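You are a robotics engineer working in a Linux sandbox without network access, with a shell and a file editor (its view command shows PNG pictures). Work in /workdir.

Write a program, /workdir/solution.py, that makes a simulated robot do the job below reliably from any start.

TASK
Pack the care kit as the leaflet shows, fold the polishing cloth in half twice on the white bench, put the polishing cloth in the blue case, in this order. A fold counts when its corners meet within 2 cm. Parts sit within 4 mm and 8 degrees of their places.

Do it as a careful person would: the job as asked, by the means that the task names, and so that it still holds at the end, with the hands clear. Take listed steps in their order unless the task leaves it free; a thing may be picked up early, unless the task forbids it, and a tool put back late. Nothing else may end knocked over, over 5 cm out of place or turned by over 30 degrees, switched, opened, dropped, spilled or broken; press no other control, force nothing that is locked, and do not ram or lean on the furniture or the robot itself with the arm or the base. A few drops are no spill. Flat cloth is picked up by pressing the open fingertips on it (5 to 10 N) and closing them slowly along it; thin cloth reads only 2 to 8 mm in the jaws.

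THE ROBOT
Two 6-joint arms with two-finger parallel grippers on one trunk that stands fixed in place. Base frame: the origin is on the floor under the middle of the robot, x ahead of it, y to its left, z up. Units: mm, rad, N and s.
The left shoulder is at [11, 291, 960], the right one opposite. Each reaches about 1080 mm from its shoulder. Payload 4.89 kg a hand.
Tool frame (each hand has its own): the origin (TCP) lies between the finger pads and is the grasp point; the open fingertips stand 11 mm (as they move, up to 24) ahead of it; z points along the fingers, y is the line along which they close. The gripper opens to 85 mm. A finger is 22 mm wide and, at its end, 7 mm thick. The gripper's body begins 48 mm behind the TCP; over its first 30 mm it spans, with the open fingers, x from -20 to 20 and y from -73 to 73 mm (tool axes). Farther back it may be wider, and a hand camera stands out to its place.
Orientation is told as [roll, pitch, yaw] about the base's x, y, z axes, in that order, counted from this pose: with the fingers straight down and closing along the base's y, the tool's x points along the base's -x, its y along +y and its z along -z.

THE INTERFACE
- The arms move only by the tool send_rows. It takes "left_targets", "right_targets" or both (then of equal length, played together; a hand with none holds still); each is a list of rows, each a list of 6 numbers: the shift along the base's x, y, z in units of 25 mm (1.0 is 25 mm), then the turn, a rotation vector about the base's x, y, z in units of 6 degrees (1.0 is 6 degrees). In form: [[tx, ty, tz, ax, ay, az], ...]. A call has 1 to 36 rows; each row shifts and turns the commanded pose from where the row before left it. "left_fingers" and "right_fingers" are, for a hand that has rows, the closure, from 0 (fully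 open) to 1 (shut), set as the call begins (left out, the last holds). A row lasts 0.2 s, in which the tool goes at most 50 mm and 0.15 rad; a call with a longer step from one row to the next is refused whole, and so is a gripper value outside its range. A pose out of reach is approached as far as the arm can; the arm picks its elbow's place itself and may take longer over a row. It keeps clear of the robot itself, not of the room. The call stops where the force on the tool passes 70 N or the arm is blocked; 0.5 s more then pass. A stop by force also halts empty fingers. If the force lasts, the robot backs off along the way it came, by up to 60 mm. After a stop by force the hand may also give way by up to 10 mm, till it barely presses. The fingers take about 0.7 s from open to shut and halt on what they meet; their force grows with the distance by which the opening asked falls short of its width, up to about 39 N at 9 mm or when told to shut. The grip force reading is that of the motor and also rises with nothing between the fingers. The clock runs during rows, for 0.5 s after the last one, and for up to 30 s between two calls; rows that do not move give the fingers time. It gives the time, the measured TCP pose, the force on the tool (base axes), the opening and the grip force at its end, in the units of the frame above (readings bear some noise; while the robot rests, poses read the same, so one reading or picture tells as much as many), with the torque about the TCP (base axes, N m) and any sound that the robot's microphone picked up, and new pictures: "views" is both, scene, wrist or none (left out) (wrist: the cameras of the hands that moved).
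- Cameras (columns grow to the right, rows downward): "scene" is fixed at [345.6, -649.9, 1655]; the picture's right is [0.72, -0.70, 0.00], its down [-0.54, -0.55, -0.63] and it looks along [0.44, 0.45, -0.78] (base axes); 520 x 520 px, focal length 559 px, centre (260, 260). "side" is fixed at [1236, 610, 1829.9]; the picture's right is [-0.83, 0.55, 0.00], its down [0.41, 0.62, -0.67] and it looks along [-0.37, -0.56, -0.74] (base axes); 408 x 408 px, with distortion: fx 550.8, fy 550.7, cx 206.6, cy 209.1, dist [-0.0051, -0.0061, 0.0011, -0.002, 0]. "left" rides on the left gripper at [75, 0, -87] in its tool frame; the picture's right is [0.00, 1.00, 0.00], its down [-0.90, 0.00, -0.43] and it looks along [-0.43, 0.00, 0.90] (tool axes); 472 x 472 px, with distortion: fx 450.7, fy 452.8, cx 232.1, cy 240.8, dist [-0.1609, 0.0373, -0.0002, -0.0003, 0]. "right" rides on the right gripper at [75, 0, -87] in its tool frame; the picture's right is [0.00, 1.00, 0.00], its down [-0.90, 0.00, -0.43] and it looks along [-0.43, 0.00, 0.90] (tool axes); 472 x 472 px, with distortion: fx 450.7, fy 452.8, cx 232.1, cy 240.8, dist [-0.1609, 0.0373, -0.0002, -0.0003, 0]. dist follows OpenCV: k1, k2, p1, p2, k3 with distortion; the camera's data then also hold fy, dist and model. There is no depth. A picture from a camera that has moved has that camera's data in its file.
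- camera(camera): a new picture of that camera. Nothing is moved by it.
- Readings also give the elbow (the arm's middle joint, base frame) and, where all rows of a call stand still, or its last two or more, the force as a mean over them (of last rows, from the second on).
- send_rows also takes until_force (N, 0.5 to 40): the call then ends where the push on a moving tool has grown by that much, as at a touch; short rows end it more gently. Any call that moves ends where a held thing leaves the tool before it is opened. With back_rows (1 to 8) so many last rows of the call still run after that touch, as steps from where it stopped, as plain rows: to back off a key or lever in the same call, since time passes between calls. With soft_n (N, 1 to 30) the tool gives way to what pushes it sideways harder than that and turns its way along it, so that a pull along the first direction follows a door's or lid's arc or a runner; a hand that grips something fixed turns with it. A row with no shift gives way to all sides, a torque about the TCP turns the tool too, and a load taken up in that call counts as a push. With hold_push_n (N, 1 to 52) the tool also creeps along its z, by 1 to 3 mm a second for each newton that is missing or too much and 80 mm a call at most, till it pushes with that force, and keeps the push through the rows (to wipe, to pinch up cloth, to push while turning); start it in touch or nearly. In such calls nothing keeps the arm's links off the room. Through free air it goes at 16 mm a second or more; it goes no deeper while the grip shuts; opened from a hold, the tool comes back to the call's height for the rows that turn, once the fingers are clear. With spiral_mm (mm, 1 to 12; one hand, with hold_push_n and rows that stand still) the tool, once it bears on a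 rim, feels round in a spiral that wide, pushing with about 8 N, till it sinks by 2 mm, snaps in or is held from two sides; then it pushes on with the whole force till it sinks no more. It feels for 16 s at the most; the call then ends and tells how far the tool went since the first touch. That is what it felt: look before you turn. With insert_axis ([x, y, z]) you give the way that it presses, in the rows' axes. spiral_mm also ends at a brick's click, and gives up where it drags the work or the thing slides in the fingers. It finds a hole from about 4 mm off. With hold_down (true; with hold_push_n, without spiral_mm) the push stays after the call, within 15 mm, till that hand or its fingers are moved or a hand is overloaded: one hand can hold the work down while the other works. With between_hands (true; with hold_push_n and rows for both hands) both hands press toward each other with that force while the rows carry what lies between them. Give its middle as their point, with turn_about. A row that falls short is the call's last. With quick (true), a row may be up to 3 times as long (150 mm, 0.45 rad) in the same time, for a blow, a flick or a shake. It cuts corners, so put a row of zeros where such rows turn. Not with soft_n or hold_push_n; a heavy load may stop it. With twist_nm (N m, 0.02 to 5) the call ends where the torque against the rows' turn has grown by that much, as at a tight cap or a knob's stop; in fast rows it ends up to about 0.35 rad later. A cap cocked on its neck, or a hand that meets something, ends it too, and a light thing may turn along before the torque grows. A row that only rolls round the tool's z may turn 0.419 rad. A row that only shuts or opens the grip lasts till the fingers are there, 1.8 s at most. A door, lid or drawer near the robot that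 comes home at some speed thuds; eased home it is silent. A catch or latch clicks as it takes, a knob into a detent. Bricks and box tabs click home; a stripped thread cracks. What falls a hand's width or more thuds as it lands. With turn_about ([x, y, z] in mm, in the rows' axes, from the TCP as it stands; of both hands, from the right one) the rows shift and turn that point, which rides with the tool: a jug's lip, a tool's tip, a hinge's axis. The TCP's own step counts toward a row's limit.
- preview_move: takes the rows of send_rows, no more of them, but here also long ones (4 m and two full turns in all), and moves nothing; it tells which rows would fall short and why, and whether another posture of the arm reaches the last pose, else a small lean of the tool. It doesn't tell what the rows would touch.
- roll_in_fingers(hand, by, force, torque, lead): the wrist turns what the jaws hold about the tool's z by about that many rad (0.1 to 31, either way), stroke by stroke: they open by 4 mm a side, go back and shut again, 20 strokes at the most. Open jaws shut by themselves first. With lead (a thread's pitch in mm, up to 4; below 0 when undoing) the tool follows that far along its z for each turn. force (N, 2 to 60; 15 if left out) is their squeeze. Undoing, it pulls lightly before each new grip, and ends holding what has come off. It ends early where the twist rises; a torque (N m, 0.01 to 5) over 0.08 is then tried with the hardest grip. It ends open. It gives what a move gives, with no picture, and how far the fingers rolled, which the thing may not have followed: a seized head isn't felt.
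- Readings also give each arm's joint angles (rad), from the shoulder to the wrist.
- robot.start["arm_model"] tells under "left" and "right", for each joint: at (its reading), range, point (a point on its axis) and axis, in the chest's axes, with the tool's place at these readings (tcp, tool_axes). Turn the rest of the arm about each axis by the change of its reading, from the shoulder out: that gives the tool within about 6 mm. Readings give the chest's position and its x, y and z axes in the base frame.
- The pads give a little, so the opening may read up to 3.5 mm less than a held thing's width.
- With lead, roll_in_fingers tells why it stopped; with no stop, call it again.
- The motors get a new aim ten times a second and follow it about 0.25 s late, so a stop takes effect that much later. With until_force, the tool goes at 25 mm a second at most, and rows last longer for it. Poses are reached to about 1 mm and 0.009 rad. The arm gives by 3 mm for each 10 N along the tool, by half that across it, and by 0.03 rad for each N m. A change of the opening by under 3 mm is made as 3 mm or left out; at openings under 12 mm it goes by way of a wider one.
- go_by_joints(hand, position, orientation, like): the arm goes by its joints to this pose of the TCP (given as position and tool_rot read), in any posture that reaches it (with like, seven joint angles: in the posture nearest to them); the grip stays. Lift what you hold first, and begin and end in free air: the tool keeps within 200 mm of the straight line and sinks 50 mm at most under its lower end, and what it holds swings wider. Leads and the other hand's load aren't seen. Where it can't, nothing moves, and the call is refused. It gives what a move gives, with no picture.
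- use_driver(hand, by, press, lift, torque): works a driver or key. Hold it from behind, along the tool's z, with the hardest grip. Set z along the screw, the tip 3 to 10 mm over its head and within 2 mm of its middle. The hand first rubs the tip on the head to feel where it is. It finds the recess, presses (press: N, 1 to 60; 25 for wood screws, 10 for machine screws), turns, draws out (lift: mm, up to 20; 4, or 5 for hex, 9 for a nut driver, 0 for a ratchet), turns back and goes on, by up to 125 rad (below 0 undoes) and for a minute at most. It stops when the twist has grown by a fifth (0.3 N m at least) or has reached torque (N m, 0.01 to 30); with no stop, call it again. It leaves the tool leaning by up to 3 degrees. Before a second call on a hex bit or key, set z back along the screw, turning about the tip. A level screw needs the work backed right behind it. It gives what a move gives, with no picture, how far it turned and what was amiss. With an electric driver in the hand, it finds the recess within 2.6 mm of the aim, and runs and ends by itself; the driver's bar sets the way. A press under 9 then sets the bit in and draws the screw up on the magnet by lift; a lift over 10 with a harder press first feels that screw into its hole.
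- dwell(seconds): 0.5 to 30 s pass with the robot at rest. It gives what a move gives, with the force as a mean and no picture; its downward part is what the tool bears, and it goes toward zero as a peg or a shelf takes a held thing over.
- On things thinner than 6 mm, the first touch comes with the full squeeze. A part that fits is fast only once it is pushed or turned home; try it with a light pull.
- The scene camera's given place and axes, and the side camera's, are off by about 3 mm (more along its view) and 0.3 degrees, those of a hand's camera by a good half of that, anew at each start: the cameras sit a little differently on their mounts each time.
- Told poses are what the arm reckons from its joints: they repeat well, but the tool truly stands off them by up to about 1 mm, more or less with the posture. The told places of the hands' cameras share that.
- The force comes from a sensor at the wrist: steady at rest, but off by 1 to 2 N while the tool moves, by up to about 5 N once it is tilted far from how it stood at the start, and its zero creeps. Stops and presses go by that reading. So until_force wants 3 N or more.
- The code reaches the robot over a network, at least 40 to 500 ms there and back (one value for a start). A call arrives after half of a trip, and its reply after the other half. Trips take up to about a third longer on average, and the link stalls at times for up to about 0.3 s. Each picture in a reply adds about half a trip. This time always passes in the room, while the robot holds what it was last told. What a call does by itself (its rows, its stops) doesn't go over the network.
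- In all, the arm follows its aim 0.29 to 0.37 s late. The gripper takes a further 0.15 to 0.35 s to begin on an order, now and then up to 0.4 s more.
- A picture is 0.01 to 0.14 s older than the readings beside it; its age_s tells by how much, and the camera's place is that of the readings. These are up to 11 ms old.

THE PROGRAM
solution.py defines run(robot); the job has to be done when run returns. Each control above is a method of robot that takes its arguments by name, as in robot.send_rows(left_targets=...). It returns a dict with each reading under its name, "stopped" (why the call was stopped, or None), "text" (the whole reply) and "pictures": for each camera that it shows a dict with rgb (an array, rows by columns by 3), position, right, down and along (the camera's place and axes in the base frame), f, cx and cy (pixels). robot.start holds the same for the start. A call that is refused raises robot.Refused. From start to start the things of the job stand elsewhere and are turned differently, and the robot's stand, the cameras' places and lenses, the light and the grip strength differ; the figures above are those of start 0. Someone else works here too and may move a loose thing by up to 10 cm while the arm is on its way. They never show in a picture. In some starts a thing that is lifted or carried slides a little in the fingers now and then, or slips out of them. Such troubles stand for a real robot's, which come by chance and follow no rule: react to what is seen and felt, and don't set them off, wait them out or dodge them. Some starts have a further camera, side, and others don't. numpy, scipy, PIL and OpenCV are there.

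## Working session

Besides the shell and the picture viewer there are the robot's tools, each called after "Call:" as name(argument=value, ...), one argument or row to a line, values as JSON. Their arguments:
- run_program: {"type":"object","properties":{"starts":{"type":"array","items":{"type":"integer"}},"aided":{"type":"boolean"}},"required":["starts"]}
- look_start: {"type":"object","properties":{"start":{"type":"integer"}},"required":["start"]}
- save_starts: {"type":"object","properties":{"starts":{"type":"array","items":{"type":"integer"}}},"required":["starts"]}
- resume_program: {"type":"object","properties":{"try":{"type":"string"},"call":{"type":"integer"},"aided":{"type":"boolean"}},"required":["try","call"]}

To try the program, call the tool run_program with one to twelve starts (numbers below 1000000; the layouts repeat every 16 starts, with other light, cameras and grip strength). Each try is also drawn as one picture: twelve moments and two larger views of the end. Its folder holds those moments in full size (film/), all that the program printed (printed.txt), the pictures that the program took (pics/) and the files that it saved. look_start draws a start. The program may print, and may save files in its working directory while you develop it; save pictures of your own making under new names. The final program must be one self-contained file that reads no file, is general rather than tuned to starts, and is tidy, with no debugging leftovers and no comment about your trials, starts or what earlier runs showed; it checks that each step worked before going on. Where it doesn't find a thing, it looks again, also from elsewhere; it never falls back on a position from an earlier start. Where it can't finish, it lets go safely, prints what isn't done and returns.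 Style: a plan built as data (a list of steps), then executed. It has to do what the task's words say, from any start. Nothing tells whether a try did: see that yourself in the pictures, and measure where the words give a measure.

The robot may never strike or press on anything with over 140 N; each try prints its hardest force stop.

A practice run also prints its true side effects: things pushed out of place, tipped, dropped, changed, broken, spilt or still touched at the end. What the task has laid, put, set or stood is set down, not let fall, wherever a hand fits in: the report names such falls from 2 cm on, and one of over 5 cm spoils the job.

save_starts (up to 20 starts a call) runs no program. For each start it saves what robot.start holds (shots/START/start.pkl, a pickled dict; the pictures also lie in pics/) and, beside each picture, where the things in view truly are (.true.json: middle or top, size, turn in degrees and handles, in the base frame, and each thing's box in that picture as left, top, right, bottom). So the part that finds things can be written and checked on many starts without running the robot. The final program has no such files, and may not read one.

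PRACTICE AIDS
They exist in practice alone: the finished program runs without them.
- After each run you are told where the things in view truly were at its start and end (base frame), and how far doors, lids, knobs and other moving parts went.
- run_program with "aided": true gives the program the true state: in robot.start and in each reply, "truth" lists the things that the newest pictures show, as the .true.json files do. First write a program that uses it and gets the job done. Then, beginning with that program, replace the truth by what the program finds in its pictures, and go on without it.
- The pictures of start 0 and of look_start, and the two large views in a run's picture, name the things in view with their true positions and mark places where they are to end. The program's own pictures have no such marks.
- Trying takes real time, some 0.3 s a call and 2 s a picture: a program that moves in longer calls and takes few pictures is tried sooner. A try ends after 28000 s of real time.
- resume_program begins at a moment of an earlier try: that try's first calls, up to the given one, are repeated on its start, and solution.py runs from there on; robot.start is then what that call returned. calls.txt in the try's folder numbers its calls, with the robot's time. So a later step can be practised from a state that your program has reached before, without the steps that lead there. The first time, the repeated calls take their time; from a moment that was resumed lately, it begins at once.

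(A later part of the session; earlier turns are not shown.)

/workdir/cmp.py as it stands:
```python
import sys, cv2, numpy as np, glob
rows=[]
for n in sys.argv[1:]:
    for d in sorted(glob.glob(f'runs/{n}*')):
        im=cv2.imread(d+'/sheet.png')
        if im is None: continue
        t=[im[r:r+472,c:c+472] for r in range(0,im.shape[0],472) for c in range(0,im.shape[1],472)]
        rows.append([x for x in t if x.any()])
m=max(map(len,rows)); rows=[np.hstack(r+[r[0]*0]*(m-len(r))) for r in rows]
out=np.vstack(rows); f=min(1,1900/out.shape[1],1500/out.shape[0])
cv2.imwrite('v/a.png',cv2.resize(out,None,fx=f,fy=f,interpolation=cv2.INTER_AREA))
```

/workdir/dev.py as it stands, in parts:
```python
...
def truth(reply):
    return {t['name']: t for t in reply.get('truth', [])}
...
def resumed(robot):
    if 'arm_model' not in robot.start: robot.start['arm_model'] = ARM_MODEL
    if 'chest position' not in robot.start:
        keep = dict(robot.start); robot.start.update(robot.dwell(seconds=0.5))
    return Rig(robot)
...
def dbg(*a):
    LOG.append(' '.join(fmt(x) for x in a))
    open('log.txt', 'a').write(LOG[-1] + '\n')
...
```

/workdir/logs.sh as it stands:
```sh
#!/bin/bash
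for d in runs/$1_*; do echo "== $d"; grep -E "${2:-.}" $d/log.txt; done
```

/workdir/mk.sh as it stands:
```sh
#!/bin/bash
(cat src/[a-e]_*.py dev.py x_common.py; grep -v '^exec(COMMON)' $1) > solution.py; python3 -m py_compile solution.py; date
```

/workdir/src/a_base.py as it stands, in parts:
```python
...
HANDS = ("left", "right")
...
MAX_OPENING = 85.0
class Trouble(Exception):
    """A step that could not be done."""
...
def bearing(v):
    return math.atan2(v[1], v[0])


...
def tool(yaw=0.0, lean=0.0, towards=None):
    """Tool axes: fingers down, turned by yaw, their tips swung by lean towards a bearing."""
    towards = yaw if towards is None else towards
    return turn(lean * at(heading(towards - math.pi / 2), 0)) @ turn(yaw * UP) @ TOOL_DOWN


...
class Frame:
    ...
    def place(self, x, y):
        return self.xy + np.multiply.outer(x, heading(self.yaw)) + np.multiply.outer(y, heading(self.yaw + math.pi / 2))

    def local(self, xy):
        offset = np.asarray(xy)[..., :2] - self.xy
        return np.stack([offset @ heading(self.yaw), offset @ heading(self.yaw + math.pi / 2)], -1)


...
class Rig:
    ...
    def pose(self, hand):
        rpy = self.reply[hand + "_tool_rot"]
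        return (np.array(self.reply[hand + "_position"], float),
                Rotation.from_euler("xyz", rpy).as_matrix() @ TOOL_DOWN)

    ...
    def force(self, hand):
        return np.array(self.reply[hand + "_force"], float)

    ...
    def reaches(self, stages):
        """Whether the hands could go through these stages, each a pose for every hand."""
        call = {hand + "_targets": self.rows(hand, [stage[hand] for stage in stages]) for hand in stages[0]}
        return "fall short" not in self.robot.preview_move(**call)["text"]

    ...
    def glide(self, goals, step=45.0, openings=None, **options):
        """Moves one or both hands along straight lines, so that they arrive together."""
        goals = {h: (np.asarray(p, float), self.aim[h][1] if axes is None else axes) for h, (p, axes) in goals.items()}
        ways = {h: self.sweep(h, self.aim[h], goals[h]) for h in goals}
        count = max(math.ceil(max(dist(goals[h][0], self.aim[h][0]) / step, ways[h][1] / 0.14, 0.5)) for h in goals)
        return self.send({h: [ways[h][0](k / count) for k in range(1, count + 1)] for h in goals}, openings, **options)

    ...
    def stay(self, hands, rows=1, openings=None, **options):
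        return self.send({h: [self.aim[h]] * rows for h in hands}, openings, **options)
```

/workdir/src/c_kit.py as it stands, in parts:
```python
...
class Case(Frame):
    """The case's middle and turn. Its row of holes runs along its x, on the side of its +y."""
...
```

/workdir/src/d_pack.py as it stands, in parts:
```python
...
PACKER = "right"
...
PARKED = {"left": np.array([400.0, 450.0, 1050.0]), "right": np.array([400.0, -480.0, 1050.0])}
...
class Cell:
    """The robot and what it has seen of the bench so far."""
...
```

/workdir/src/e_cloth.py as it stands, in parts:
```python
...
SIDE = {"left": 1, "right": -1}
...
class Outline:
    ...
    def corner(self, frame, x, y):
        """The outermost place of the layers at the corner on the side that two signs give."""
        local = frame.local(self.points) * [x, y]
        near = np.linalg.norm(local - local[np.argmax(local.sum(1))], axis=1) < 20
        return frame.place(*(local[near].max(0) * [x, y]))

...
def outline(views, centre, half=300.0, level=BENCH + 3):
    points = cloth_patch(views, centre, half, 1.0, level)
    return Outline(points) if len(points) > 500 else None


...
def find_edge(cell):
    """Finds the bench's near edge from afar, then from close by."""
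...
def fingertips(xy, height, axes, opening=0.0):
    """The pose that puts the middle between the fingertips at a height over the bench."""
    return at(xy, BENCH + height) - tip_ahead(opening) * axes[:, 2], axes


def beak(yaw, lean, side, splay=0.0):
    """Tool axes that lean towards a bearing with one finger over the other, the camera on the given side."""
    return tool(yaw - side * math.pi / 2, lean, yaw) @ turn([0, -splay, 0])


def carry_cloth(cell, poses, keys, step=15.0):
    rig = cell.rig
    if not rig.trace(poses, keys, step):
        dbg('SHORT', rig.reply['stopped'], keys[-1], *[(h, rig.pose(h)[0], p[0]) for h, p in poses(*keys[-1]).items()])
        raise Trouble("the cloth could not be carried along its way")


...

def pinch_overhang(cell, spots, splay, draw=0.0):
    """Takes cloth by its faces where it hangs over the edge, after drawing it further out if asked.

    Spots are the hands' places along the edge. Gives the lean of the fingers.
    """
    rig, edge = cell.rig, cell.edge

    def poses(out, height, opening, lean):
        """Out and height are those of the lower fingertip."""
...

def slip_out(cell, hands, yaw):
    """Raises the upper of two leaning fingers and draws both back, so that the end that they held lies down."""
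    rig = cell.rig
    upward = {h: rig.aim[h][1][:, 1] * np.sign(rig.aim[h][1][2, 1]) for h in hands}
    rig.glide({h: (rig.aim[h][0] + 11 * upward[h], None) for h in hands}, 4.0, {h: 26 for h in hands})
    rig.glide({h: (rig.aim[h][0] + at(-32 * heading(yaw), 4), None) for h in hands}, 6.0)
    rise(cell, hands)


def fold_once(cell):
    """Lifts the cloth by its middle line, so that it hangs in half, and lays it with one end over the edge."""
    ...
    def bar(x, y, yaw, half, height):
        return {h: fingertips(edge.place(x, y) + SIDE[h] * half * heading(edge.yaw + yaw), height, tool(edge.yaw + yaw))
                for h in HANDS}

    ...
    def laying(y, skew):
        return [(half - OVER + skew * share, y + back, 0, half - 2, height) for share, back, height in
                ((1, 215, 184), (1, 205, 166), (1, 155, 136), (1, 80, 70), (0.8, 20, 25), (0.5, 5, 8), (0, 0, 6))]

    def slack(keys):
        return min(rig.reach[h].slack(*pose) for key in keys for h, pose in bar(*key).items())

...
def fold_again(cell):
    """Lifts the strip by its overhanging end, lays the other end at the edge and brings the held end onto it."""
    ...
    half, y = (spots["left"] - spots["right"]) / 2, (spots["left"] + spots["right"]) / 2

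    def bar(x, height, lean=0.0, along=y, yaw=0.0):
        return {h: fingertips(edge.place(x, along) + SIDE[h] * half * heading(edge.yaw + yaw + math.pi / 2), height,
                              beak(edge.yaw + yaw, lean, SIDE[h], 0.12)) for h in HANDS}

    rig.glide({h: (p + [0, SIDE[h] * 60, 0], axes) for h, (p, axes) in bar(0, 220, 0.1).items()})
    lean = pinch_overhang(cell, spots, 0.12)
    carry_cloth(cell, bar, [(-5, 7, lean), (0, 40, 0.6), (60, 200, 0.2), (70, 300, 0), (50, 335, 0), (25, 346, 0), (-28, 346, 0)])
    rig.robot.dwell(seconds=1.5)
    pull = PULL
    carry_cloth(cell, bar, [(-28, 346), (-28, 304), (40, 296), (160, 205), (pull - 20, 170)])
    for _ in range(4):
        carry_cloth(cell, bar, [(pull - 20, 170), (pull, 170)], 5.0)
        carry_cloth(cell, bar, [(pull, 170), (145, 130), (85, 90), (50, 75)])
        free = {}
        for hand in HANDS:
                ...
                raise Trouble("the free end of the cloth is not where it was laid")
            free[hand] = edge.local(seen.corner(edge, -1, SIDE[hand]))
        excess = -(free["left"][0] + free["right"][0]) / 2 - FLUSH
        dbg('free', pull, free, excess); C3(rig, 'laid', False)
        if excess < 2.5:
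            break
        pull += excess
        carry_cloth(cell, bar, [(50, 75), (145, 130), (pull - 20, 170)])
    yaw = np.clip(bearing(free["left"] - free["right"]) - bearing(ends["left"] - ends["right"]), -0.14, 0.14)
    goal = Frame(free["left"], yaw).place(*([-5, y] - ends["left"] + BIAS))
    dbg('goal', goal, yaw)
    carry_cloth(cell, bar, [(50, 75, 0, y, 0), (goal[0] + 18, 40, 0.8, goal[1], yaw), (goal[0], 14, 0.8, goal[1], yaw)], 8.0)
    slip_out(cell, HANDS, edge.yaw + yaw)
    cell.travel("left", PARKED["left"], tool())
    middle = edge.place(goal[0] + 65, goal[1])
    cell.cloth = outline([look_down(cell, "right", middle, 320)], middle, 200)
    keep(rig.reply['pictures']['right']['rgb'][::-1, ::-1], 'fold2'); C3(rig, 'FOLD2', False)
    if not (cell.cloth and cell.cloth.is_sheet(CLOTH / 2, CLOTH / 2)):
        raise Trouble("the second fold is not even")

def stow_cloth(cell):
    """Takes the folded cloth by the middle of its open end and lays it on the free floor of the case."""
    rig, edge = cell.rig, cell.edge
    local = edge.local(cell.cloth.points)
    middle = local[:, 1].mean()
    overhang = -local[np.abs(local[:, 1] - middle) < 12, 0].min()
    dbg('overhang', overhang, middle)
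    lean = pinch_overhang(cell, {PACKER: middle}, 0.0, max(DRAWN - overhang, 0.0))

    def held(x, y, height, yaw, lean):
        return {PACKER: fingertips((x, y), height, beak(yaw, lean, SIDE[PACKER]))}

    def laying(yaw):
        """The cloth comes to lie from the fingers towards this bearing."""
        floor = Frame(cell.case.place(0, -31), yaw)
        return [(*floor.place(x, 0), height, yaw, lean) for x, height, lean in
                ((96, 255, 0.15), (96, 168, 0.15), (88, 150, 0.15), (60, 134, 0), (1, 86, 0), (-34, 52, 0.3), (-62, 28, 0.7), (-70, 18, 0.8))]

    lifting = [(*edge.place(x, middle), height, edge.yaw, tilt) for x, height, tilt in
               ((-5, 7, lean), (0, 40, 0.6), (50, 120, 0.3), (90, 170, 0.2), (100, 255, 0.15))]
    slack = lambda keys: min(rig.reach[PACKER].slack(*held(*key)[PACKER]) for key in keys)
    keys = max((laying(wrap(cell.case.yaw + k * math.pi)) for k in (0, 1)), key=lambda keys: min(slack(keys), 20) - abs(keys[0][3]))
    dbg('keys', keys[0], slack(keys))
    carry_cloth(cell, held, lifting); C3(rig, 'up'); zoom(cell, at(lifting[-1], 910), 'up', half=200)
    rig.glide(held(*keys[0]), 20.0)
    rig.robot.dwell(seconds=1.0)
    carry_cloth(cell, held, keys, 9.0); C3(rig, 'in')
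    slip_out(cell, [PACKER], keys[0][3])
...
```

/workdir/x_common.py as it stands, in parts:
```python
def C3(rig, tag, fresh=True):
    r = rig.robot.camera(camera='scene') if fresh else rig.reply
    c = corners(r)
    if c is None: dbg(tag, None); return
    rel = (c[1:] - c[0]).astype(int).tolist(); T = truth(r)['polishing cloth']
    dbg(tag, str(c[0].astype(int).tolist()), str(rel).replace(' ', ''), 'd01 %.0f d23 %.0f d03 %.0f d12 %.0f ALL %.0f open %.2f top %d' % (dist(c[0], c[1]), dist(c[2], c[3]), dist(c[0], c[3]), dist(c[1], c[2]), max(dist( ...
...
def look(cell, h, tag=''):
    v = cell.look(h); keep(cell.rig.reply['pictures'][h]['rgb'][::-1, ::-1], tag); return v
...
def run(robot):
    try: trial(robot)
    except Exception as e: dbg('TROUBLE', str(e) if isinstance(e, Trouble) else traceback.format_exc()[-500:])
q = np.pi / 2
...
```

```bash
cd /workdir; ./logs.sh 032 "variant|free|laid|FOLD2|overhang|drawn|faces|^up|^in|CASE|TROUBLE|SHORT" | cut -c1-150 | sed -e 's/ d01.*ALL/ ALL/'; python3 cmp.py 032_start18 032_start22 032_start23
```

```text
== runs/032_start16
variant 220 12 4 27
faces [2.80 [0.30 0.80 1.60]] [5.20 [0.40 -0.90 0.20]]
free 220 {left:[-20.0 189.5] right:[-12.0 16.5]} 4.00
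laid [527, 186, 731] [[73,2,100],[72,1,103],[-2,-9,4]] ALL 126 open 0.26 top 834
free 224.0 {left:[-20.0 187.5] right:[-11.0 16.5]} 3.50
laid [528, 186, 735] [[71,2,96],[70,1,99],[-1,-9,4]] ALL 121 open 0.27 top 835
free 227.5 {left:[-19.0 187.5] right:[-11.0 16.5]} 3.00
laid [529, 186, 737] [[71,2,95],[70,1,98],[-1,-8,3]] ALL 120 open 0.27 top 835
free 230.5 {left:[-18.0 187.5] right:[-11.0 16.5]} 2.50
laid [530, 186, 738] [[70,2,94],[69,1,97],[0,-8,2]] ALL 119 open 0.27 top 835
TROUBLE ^^^^^^^^^^^^^^^^^^
== runs/032_start18
variant 220 10 3 27
faces [2.70 [1.00 0.60 1.70]] [2.30 [0.70 0.80 0.90]]
free 220 {left:[-19.0 174.5] right:[-22.0 -3.51]} 10.5
laid [427, 168, 722] [[74,-2,105],[73,-8,110],[-2,-9,7]] ALL 132 open 0.27 top 839
free 230.5 {left:[-18.0 169.5] right:[-14.0 -1.52]} 6.00
laid [432, 168, 739] [[69,-2,88],[68,-8,93],[2,-9,3]] ALL 115 open 0.27 top 839
free 236.5 {left:[-18.0 169.5] right:[-14.0 -1.52]} 6.00
laid [432, 168, 739] [[69,-2,89],[68,-8,94],[2,-9,3]] ALL 116 open 0.27 top 840
free 242.5 {left:[12.0 167.5] right:[21.0 -1.53]} -26.5
laid [462, 167, 741] [[39,-1,87],[38,-7,92],[2,-9,2]] ALL 100 open 0.24 top 840
FOLD2 [462, 167, 741] [[-16,-3,1],[-20,-7,-3],[1,-9,2]] ALL 22 open 0.27 top 770
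overhang 6.77 80.5
faces [2.10 [0.10 -0.10 0.10]]
drawn [462, 167, 741] [[-28,-3,-9],[-28,-8,-23],[1,-9,2]] ALL 38 open 0.27 top 767
faces [2.70 [0.30 0.10 0.10]]
up [462, 167, 741] [[33,-70,231],[33,-75,233],[1,-10,2]] ALL 247 open 0.15 top 1013
in [772, -322, 745] [[30,-2,0],[-2,-10,2],[-21,5,1]] ALL 51 open 0.29 top 778
CASE [772, -322, 745] [[32,-2,0],[-2,-9,2],[-21,5,0]] ALL 53 open 0.30 top 773
== runs/032_start20
variant 225 12 3 27
faces [2.70 [-0.20 1.10 2.70]] [2.70 [-1.10 -1.90 0.50]]
free 225 {left:[-24.0 204.5] right:[-25.0 26.5]} 12.5
laid [527, 197, 724] [[74,-5,103],[73,-14,112],[0,-6,10]] ALL 134 open 0.27 top 838
free 237.5 {left:[-20.0 199.5] right:[-18.0 28.5]} 7.00
laid [532, 197, 739] [[69,-5,89],[68,-14,98],[5,-6,4]] ALL 120 open 0.27 top 839
free 244.5 {left:[14.0 197.5] right:[21.0 28.5]} -29.5
laid [566, 196, 741] [[36,-4,87],[35,-13,96],[6,-6,2]] ALL 103 open 0.24 top 839
FOLD2 [566, 196, 741] [[-9,-8,6],[-15,-14,0],[5,-6,2]] ALL 22 open 0.26 top 769
overhang -7.71 112.1
faces [0.00 [-2.30 -1.30 0.00]]
drawn [566, 196, 741] [[-6,-7,6],[-11,-14,0],[5,-6,2]] ALL 18 open 0.26 top 769
faces [0.00 [-2.30 -1.30 0.20]]
up [566, 196, 741] [[-7,-8,5],[-10,-14,0],[5,-6,2]] ALL 17 open 0.26 top 769
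in [566, 196, 741] [[-7,-8,5],[-10,-14,0],[5,-6,2]] ALL 17 open 0.26 top 769
CASE [566, 196, 741] [[-7,-8,5],[-10,-14,0],[5,-6,2]] ALL 17 open 0.26 top 769
== runs/032_start22
variant 215 14 4 27
faces [2.30 [0.20 -1.00 -0.50]] [2.90 [-1.50 2.00 -0.80]]
free 215 {left:[-13.0 194.5] right:[-15.0 14.5]} 0.01
laid [530, 193, 703] [[68,-2,121],[67,-10,128],[-5,-8,8]] ALL 145 open 0.26 top 837
FOLD2 [530, 193, 704] [[9,-3,44],[2,-9,37],[-4,-8,4]] ALL 45 open 0.25 top 774
overhang 16.4 105.4
faces [5.20 [-2.10 2.70 1.80]]
drawn [549, 191, 684] [[-23,-1,51],[-25,-6,38],[-17,-14,2]] ALL 56 open 0.23 top 774
faces [5.20 [-1.30 2.10 1.50]]
up [577, 49, 791] [[45,133,214],[35,119,210],[33,81,169]] ALL 256 open 0.12 top 1022
in [721, -531, 745] [[-47,154,6],[-59,148,0],[-64,97,0]] ALL 161 open 0.23 top 792
CASE [720, -531, 745] [[-45,156,4],[-58,154,0],[-64,98,2]] ALL 165 open 0.25 top 783
== runs/032_start23
variant 225 10 4 25
faces [2.40 [-0.10 1.70 -0.60]] [6.80 [0.40 0.20 0.60]]
free 225 {left:[-21.0 165.5] right:[-15.0 -8.56]} 8.01
laid [427, 161, 734] [[73,4,97],[72,-1,104],[2,-5,5]] ALL 126 open 0.27 top 842
free 233.0 {left:[2.99 165.4] right:[13.0 -5.60]} -18.0
laid [452, 163, 741] [[47,2,91],[46,-4,99],[5,-5,2]] ALL 109 open 0.24 top 842
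FOLD2 [452, 163, 741] [[-2,-6,6],[-11,-9,-1],[5,-4,2]] ALL 17 open 0.27 top 772
overhang 5.74 81.0
faces [0.00 [-0.10 -0.20 0.40]]
drawn [452, 163, 741] [[-2,-6,6],[-11,-9,-1],[5,-4,2]] ALL 17 open 0.27 top 772
faces [0.00 [0.00 -0.20 0.50]]
up [452, 163, 741] [[-2,-6,6],[-11,-9,-1],[5,-4,2]] ALL 17 open 0.27 top 772
in [452, 163, 741] [[-2,-6,6],[-11,-9,-1],[5,-4,2]] ALL 17 open 0.27 top 772
CASE [452, 163, 741] [[-2,-6,6],[-11,-9,-1],[5,-4,2]] ALL 17 open 0.27 top 772
== runs/032_start26
variant 220 12 4 29
faces [2.90 [0.80 0.20 2.80]] [4.30 [1.30 1.50 -1.40]]
free 220 {left:[-18.0 186.5] right:[-14.0 14.5]} 4.00
laid [529, 185, 737] [[71,7,93],[71,-2,96],[0,-13,3]] ALL 119 open 0.26 top 833
free 224.0 {left:[-17.0 186.5] right:[-14.0 14.5]} 3.50
laid [530, 185, 738] [[70,7,92],[69,-2,96],[0,-12,2]] ALL 118 open 0.26 top 834
free 227.5 {left:[-17.0 186.5] right:[-14.0 14.5]} 3.50
laid [530, 185, 738] [[70,6,93],[69,-2,96],[0,-12,3]] ALL 118 open 0.27 top 834
free 231.0 {left:[-16.0 186.5] right:[-13.0 14.5]} 2.50
laid [532, 185, 738] [[68,7,93],[67,-1,96],[-1,-12,3]] ALL 117 open 0.26 top 834
TROUBLE ^^^^^^^^^^^^^^^^^^
== runs/032_start28
variant 220 8 3 27
faces [2.40 [-0.30 -0.90 0.20]] [2.80 [0.40 -0.10 1.20]]
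free 220 {left:[-22.0 199.5] right:[-24.0 24.5]} 15.0
laid [525, 193, 722] [[78,-1,105],[77,-6,111],[-1,-7,9]] ALL 135 open 0.27 top 839
free 235.0 {left:[-19.0 195.5] right:[-15.0 25.5]} 9.01
laid [531, 194, 739] [[71,-2,89],[70,-7,95],[4,-7,3]] ALL 118 open 0.27 top 839
free 244.0 {left:[14.0 194.6] right:[23.0 27.5]} -26.5
laid [566, 194, 741] [[36,-2,87],[35,-7,93],[4,-7,2]] ALL 100 open 0.24 top 840
FOLD2 [566, 194, 741] [[-6,-4,5],[-9,-7,0],[3,-8,2]] ALL 12 open 0.26 top 766
overhang -11.3 108.6
faces [0.00 [-0.30 0.10 1.30]]
drawn [566, 194, 741] [[-5,-4,5],[-8,-8,0],[3,-8,2]] ALL 11 open 0.26 top 766
faces [0.00 [0.20 0.40 1.00]]
up [566, 194, 741] [[-5,-4,5],[-8,-8,0],[3,-8,2]] ALL 11 open 0.26 top 766
in [566, 194, 741] [[-5,-4,5],[-8,-8,0],[3,-8,2]] ALL 11 open 0.26 top 766
CASE [566, 194, 741] [[-5,-4,5],[-8,-8,0],[3,-8,2]] ALL 11 open 0.26 top 766
```

View /workdir/v/a.png

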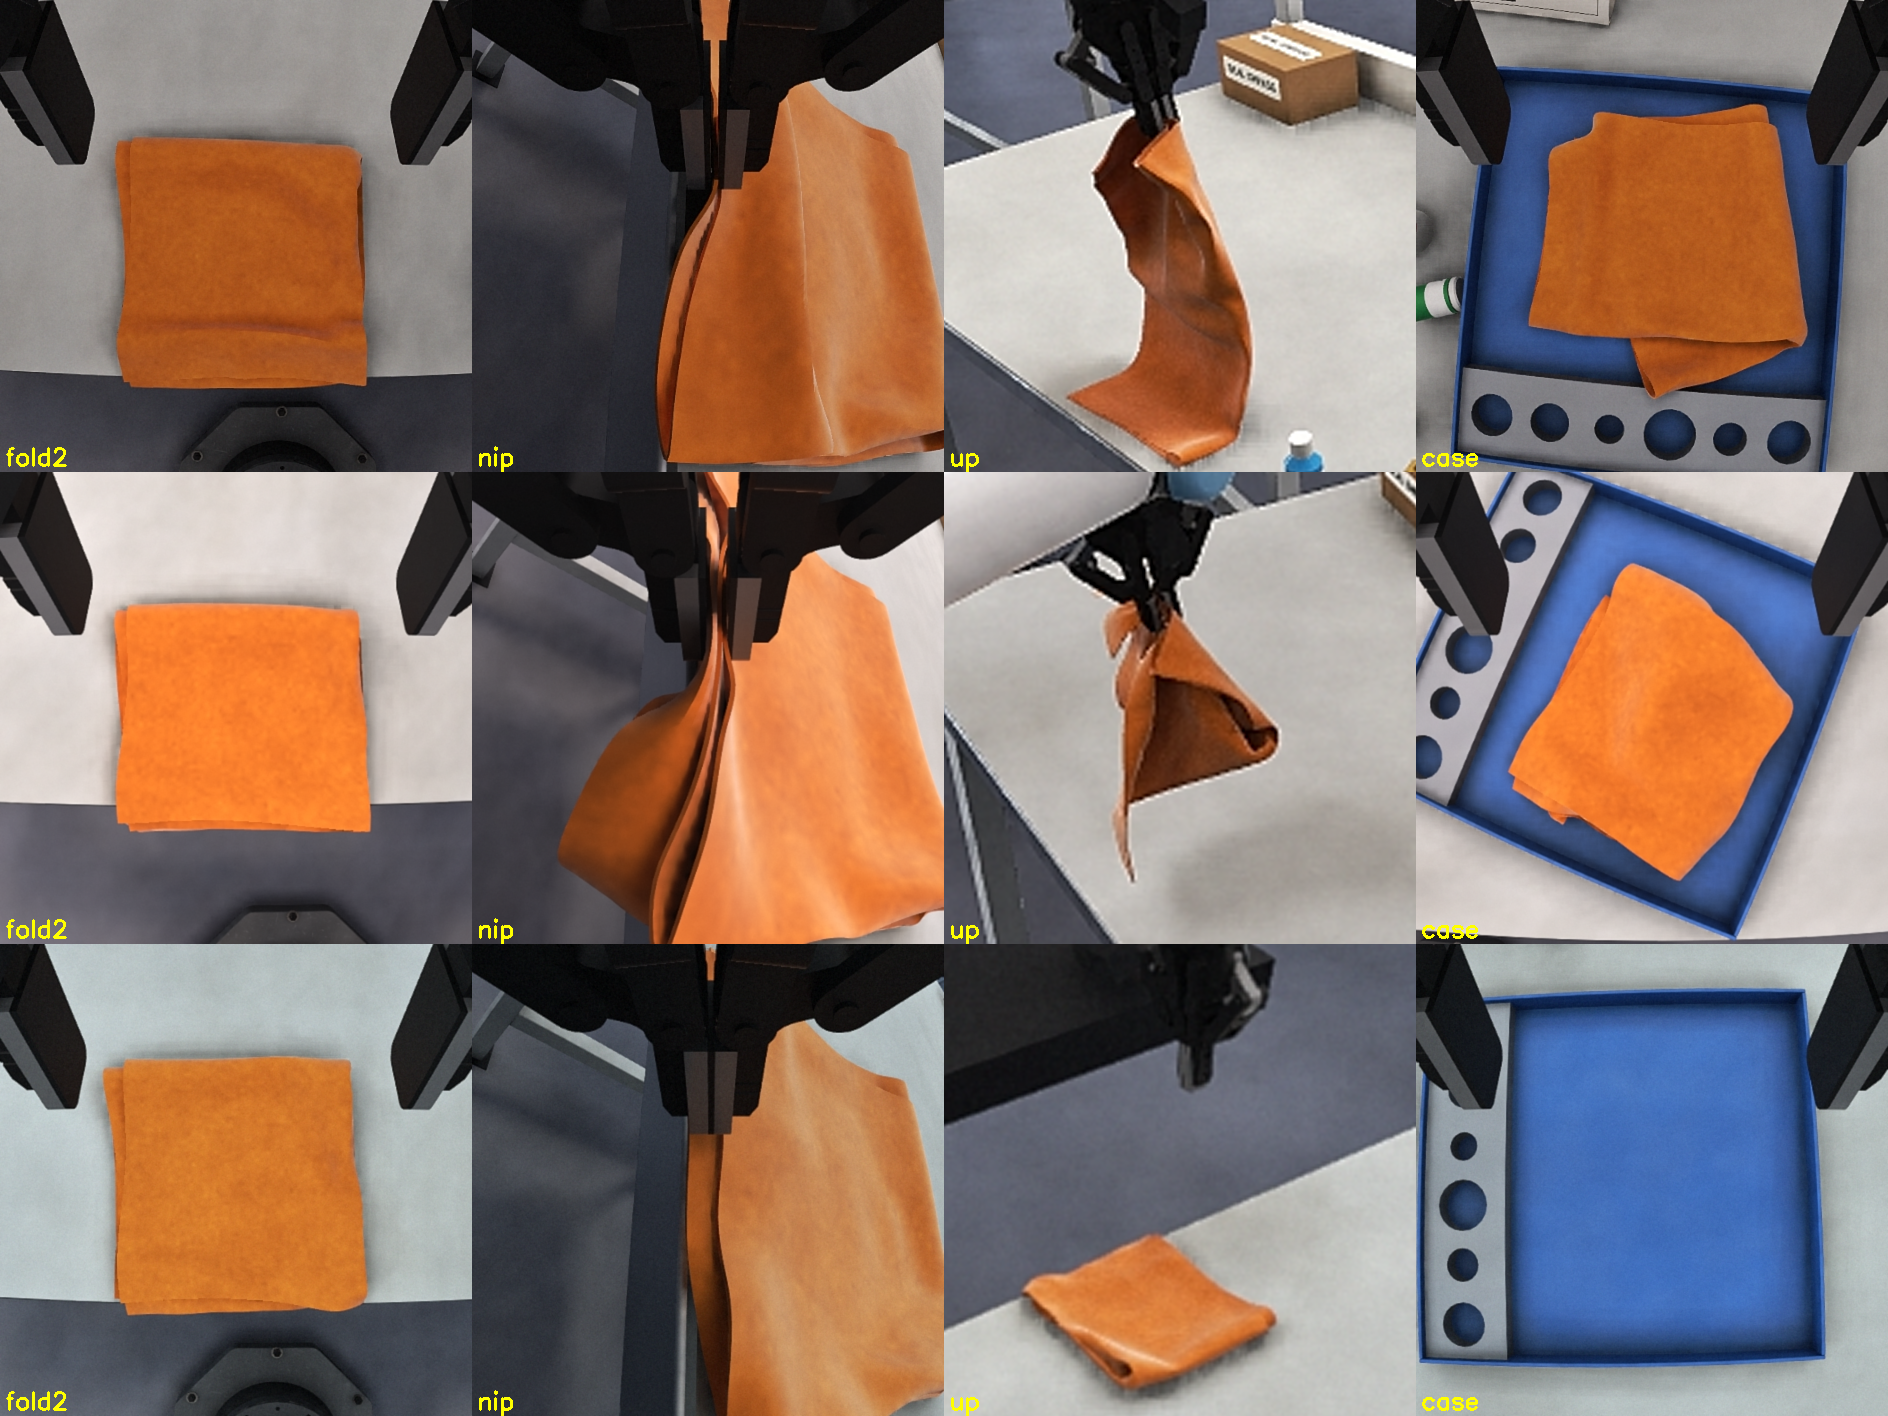

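```bash
cd /workdir && python3 - <<'EOF'
s=open('src/e_cloth.py').read()
a=s.index("def pinch_overhang"); b=s.index("def slip_out")
s=s[:a]+'''def pinch_overhang(cell, spots, splay):
    """Takes cloth by its faces where it hangs over the edge, at these places along it. Gives the fingers' lean."""
    rig, edge = cell.rig, cell.edge

    def poses(out, height, opening, lean):
        """Out and height are those of the lower fingertip."""
        found = {}
        for hand, along in spots.items():
            p, axes = fingertips(edge.place(-out, along), height, beak(edge.yaw, lean, SIDE[hand], splay), opening)
            found[hand] = p + axes[:, 1] * np.sign(axes[2, 1]) * opening / 2, axes
        return found

    for lean in (0.8, 0.72, 0.64, 0.56):
        wide = min(50 / math.sin(lean), MAX_OPENING)
        stages = [poses(0, 150, wide, 0.2), poses(40, 50, wide, lean), poses(38, -32, wide, lean), poses(GAP, -32, wide, lean)]
        if rig.reaches(stages):
            break
    dbg('lean', lean)
    for stage, step in zip(stages + [poses(GAP, 7, wide, lean)], (45, 45, 25, 10, 8)):
        if not rig.glide(stage, step, {h: wide for h in spots}):
            dbg('hem', rig.reply['stopped'], [(rig.pose(h)[0], stage[h][0]) for h in spots])
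            raise Trouble("the edge of the bench is out of reach")
    dbg('raised', *[rig.force(h) for h in spots])
    for opening in (56, 40, 24, 10):
        rig.glide(poses(GAP - 1, 7, opening, lean), openings={h: opening for h in spots})
    rig.stay(spots, 1, {h: 0 for h in spots})
    dbg('faces', *[rig.opening(h) for h in spots])
    return lean


'''+s[b:]
a=s.index("    carry_cloth(cell, bar, [(-5, 7, lean), (0, 40, 0.6), (60, 200, 0.2)"); b=s.index("    yaw = np.clip(bearing(free")
s=s[:a]+'''    carry_cloth(cell, bar, [(1 - GAP, 7, lean), (0, 40, 0.6), (60, 200, 0.2)])
    outward = next((tilt for tilt in (0.0, 0.1, 0.2, 0.3) if all(rig.reach[h].slack(*pose) > 4 for h, pose in bar(PULL, LOW, tilt).items())), 0.4)
    dbg('outward', outward)
    for pull in (PULL, PULL - 10, PULL - 20):
        carry_cloth(cell, bar, [(60, 200, 0.2), (70, 300, 0), (50, 335, 0), (25, 346, 0), (-28, 346, 0)])
        rig.robot.dwell(seconds=1.5)
        carry_cloth(cell, bar, [(-28, 346, 0), (-28, 308, 0), (40, 300, 0), (160, 205, 0), (pull - 40, LOW, outward)])
        carry_cloth(cell, bar, [(pull - 40, LOW, outward), (pull, LOW, outward)], 4.0)
        carry_cloth(cell, bar, [(pull, LOW, outward), (140, 125, 0), (75, 90, 0), (40, 75, 0)])
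        free = {}
        for hand in HANDS:
            seen = outline([cell.look(hand)], edge.place(-40, y + SIDE[hand] * (half + 10)), 80)
            if seen is None:
                raise Trouble("the free end of the cloth is not where it was laid")
            free[hand] = edge.local(seen.corner(edge, -1, SIDE[hand]))
        dbg('free', pull, free); C3(rig, 'laid', False)
        if free["left"][0] + free["right"][0] < -26:
            break
        carry_cloth(cell, bar, [(40, 75, 0), (60, 200, 0.2)])
'''+s[b:]
s=s.replace("[(50, 75, 0, y, 0), (goal[0] + 18","[(40, 75, 0, y, 0), (goal[0] + 18")
s=s.replace("{PACKER: middle}, 0.0, max(DRAWN - overhang, 0.0))","{PACKER: middle}, 0.0); look(cell, PACKER, 'nip')")
s=s.replace("((-5, 7, lean), (0, 40, 0.6), (50, 120, 0.3)","((1 - GAP, 7, lean), (0, 40, 0.6), (50, 120, 0.3)")
s=s.replace("[-5, y] - ends","[1 - GAP, y] - ends")
s=s.replace("y + back, 0, half - 2, height)","y + back, TWIST, half - 2, height)")
open('src/e_cloth.py','w').write(s)
EOF
cat > e24.py <<'EOF'
import os, re
def trial(robot):
    global SKEWS, BIAS, OVER, PULL, LOW, GAP, TWIST
    resumed(robot); cell = Cell(robot); rig = cell.rig
    rig.glide({h: (PARKED[h], tool()) for h in HANDS})
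    r = robot.camera(camera='scene'); T0 = truth(r); edge = T0['white bench']['top'][0] - 357
    cc = T0['care case']; cell.case = Case(np.array(cc['centre'][:2]), np.radians(cc['yaw']))
    n = int(re.search(r'start(\d+)', os.getcwd()).group(1))
    PULL, LOW, GAP, TWIST, OVER = {16: (282, 90, 4, 0.04, 5), 18: (288, 90, 4, 0.04, 5), 20: (276, 90, 4, 0.04, 7), 22: (292, 60, 4, 0.04, 7), 23: (286, 60, 4, 0.03, 7), 26: (298, 60, 4, 0.05, 5), 28: (282, 90, 5, 0.04, 6),
        32: (294, 90, 4, 0.04, 6), 34: (304, 60, 4, 0.04, 6), 36: (282, 90, 3, 0.02, 8)}[n]
    SKEWS = (60, 45, 30, 15, 0); BIAS = np.array([-1, -2]); dbg('variant', PULL, LOW, GAP, TWIST, OVER)
    find_edge(cell); fold_once(cell); fold_again(cell); stow_cloth(cell)
EOF
sed -i "s/except Exception as e: dbg('TROUBLE', str(e) if isinstance(e, Trouble) else traceback.format_exc()\[-500:\])/except Exception as e: dbg('TROUBLE', str(e) if isinstance(e, Trouble) else traceback.format_exc()[-400:].replace('\\\\n', ' | '))/" x_common.py; grep TROUBLE x_common.py
./mk.sh e24.py
```

```text
    except Exception as e: dbg('TROUBLE', str(e) if isinstance(e, Trouble) else traceback.format_exc()[-400:].replace('\n', ' | '))
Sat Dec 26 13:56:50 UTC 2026
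```

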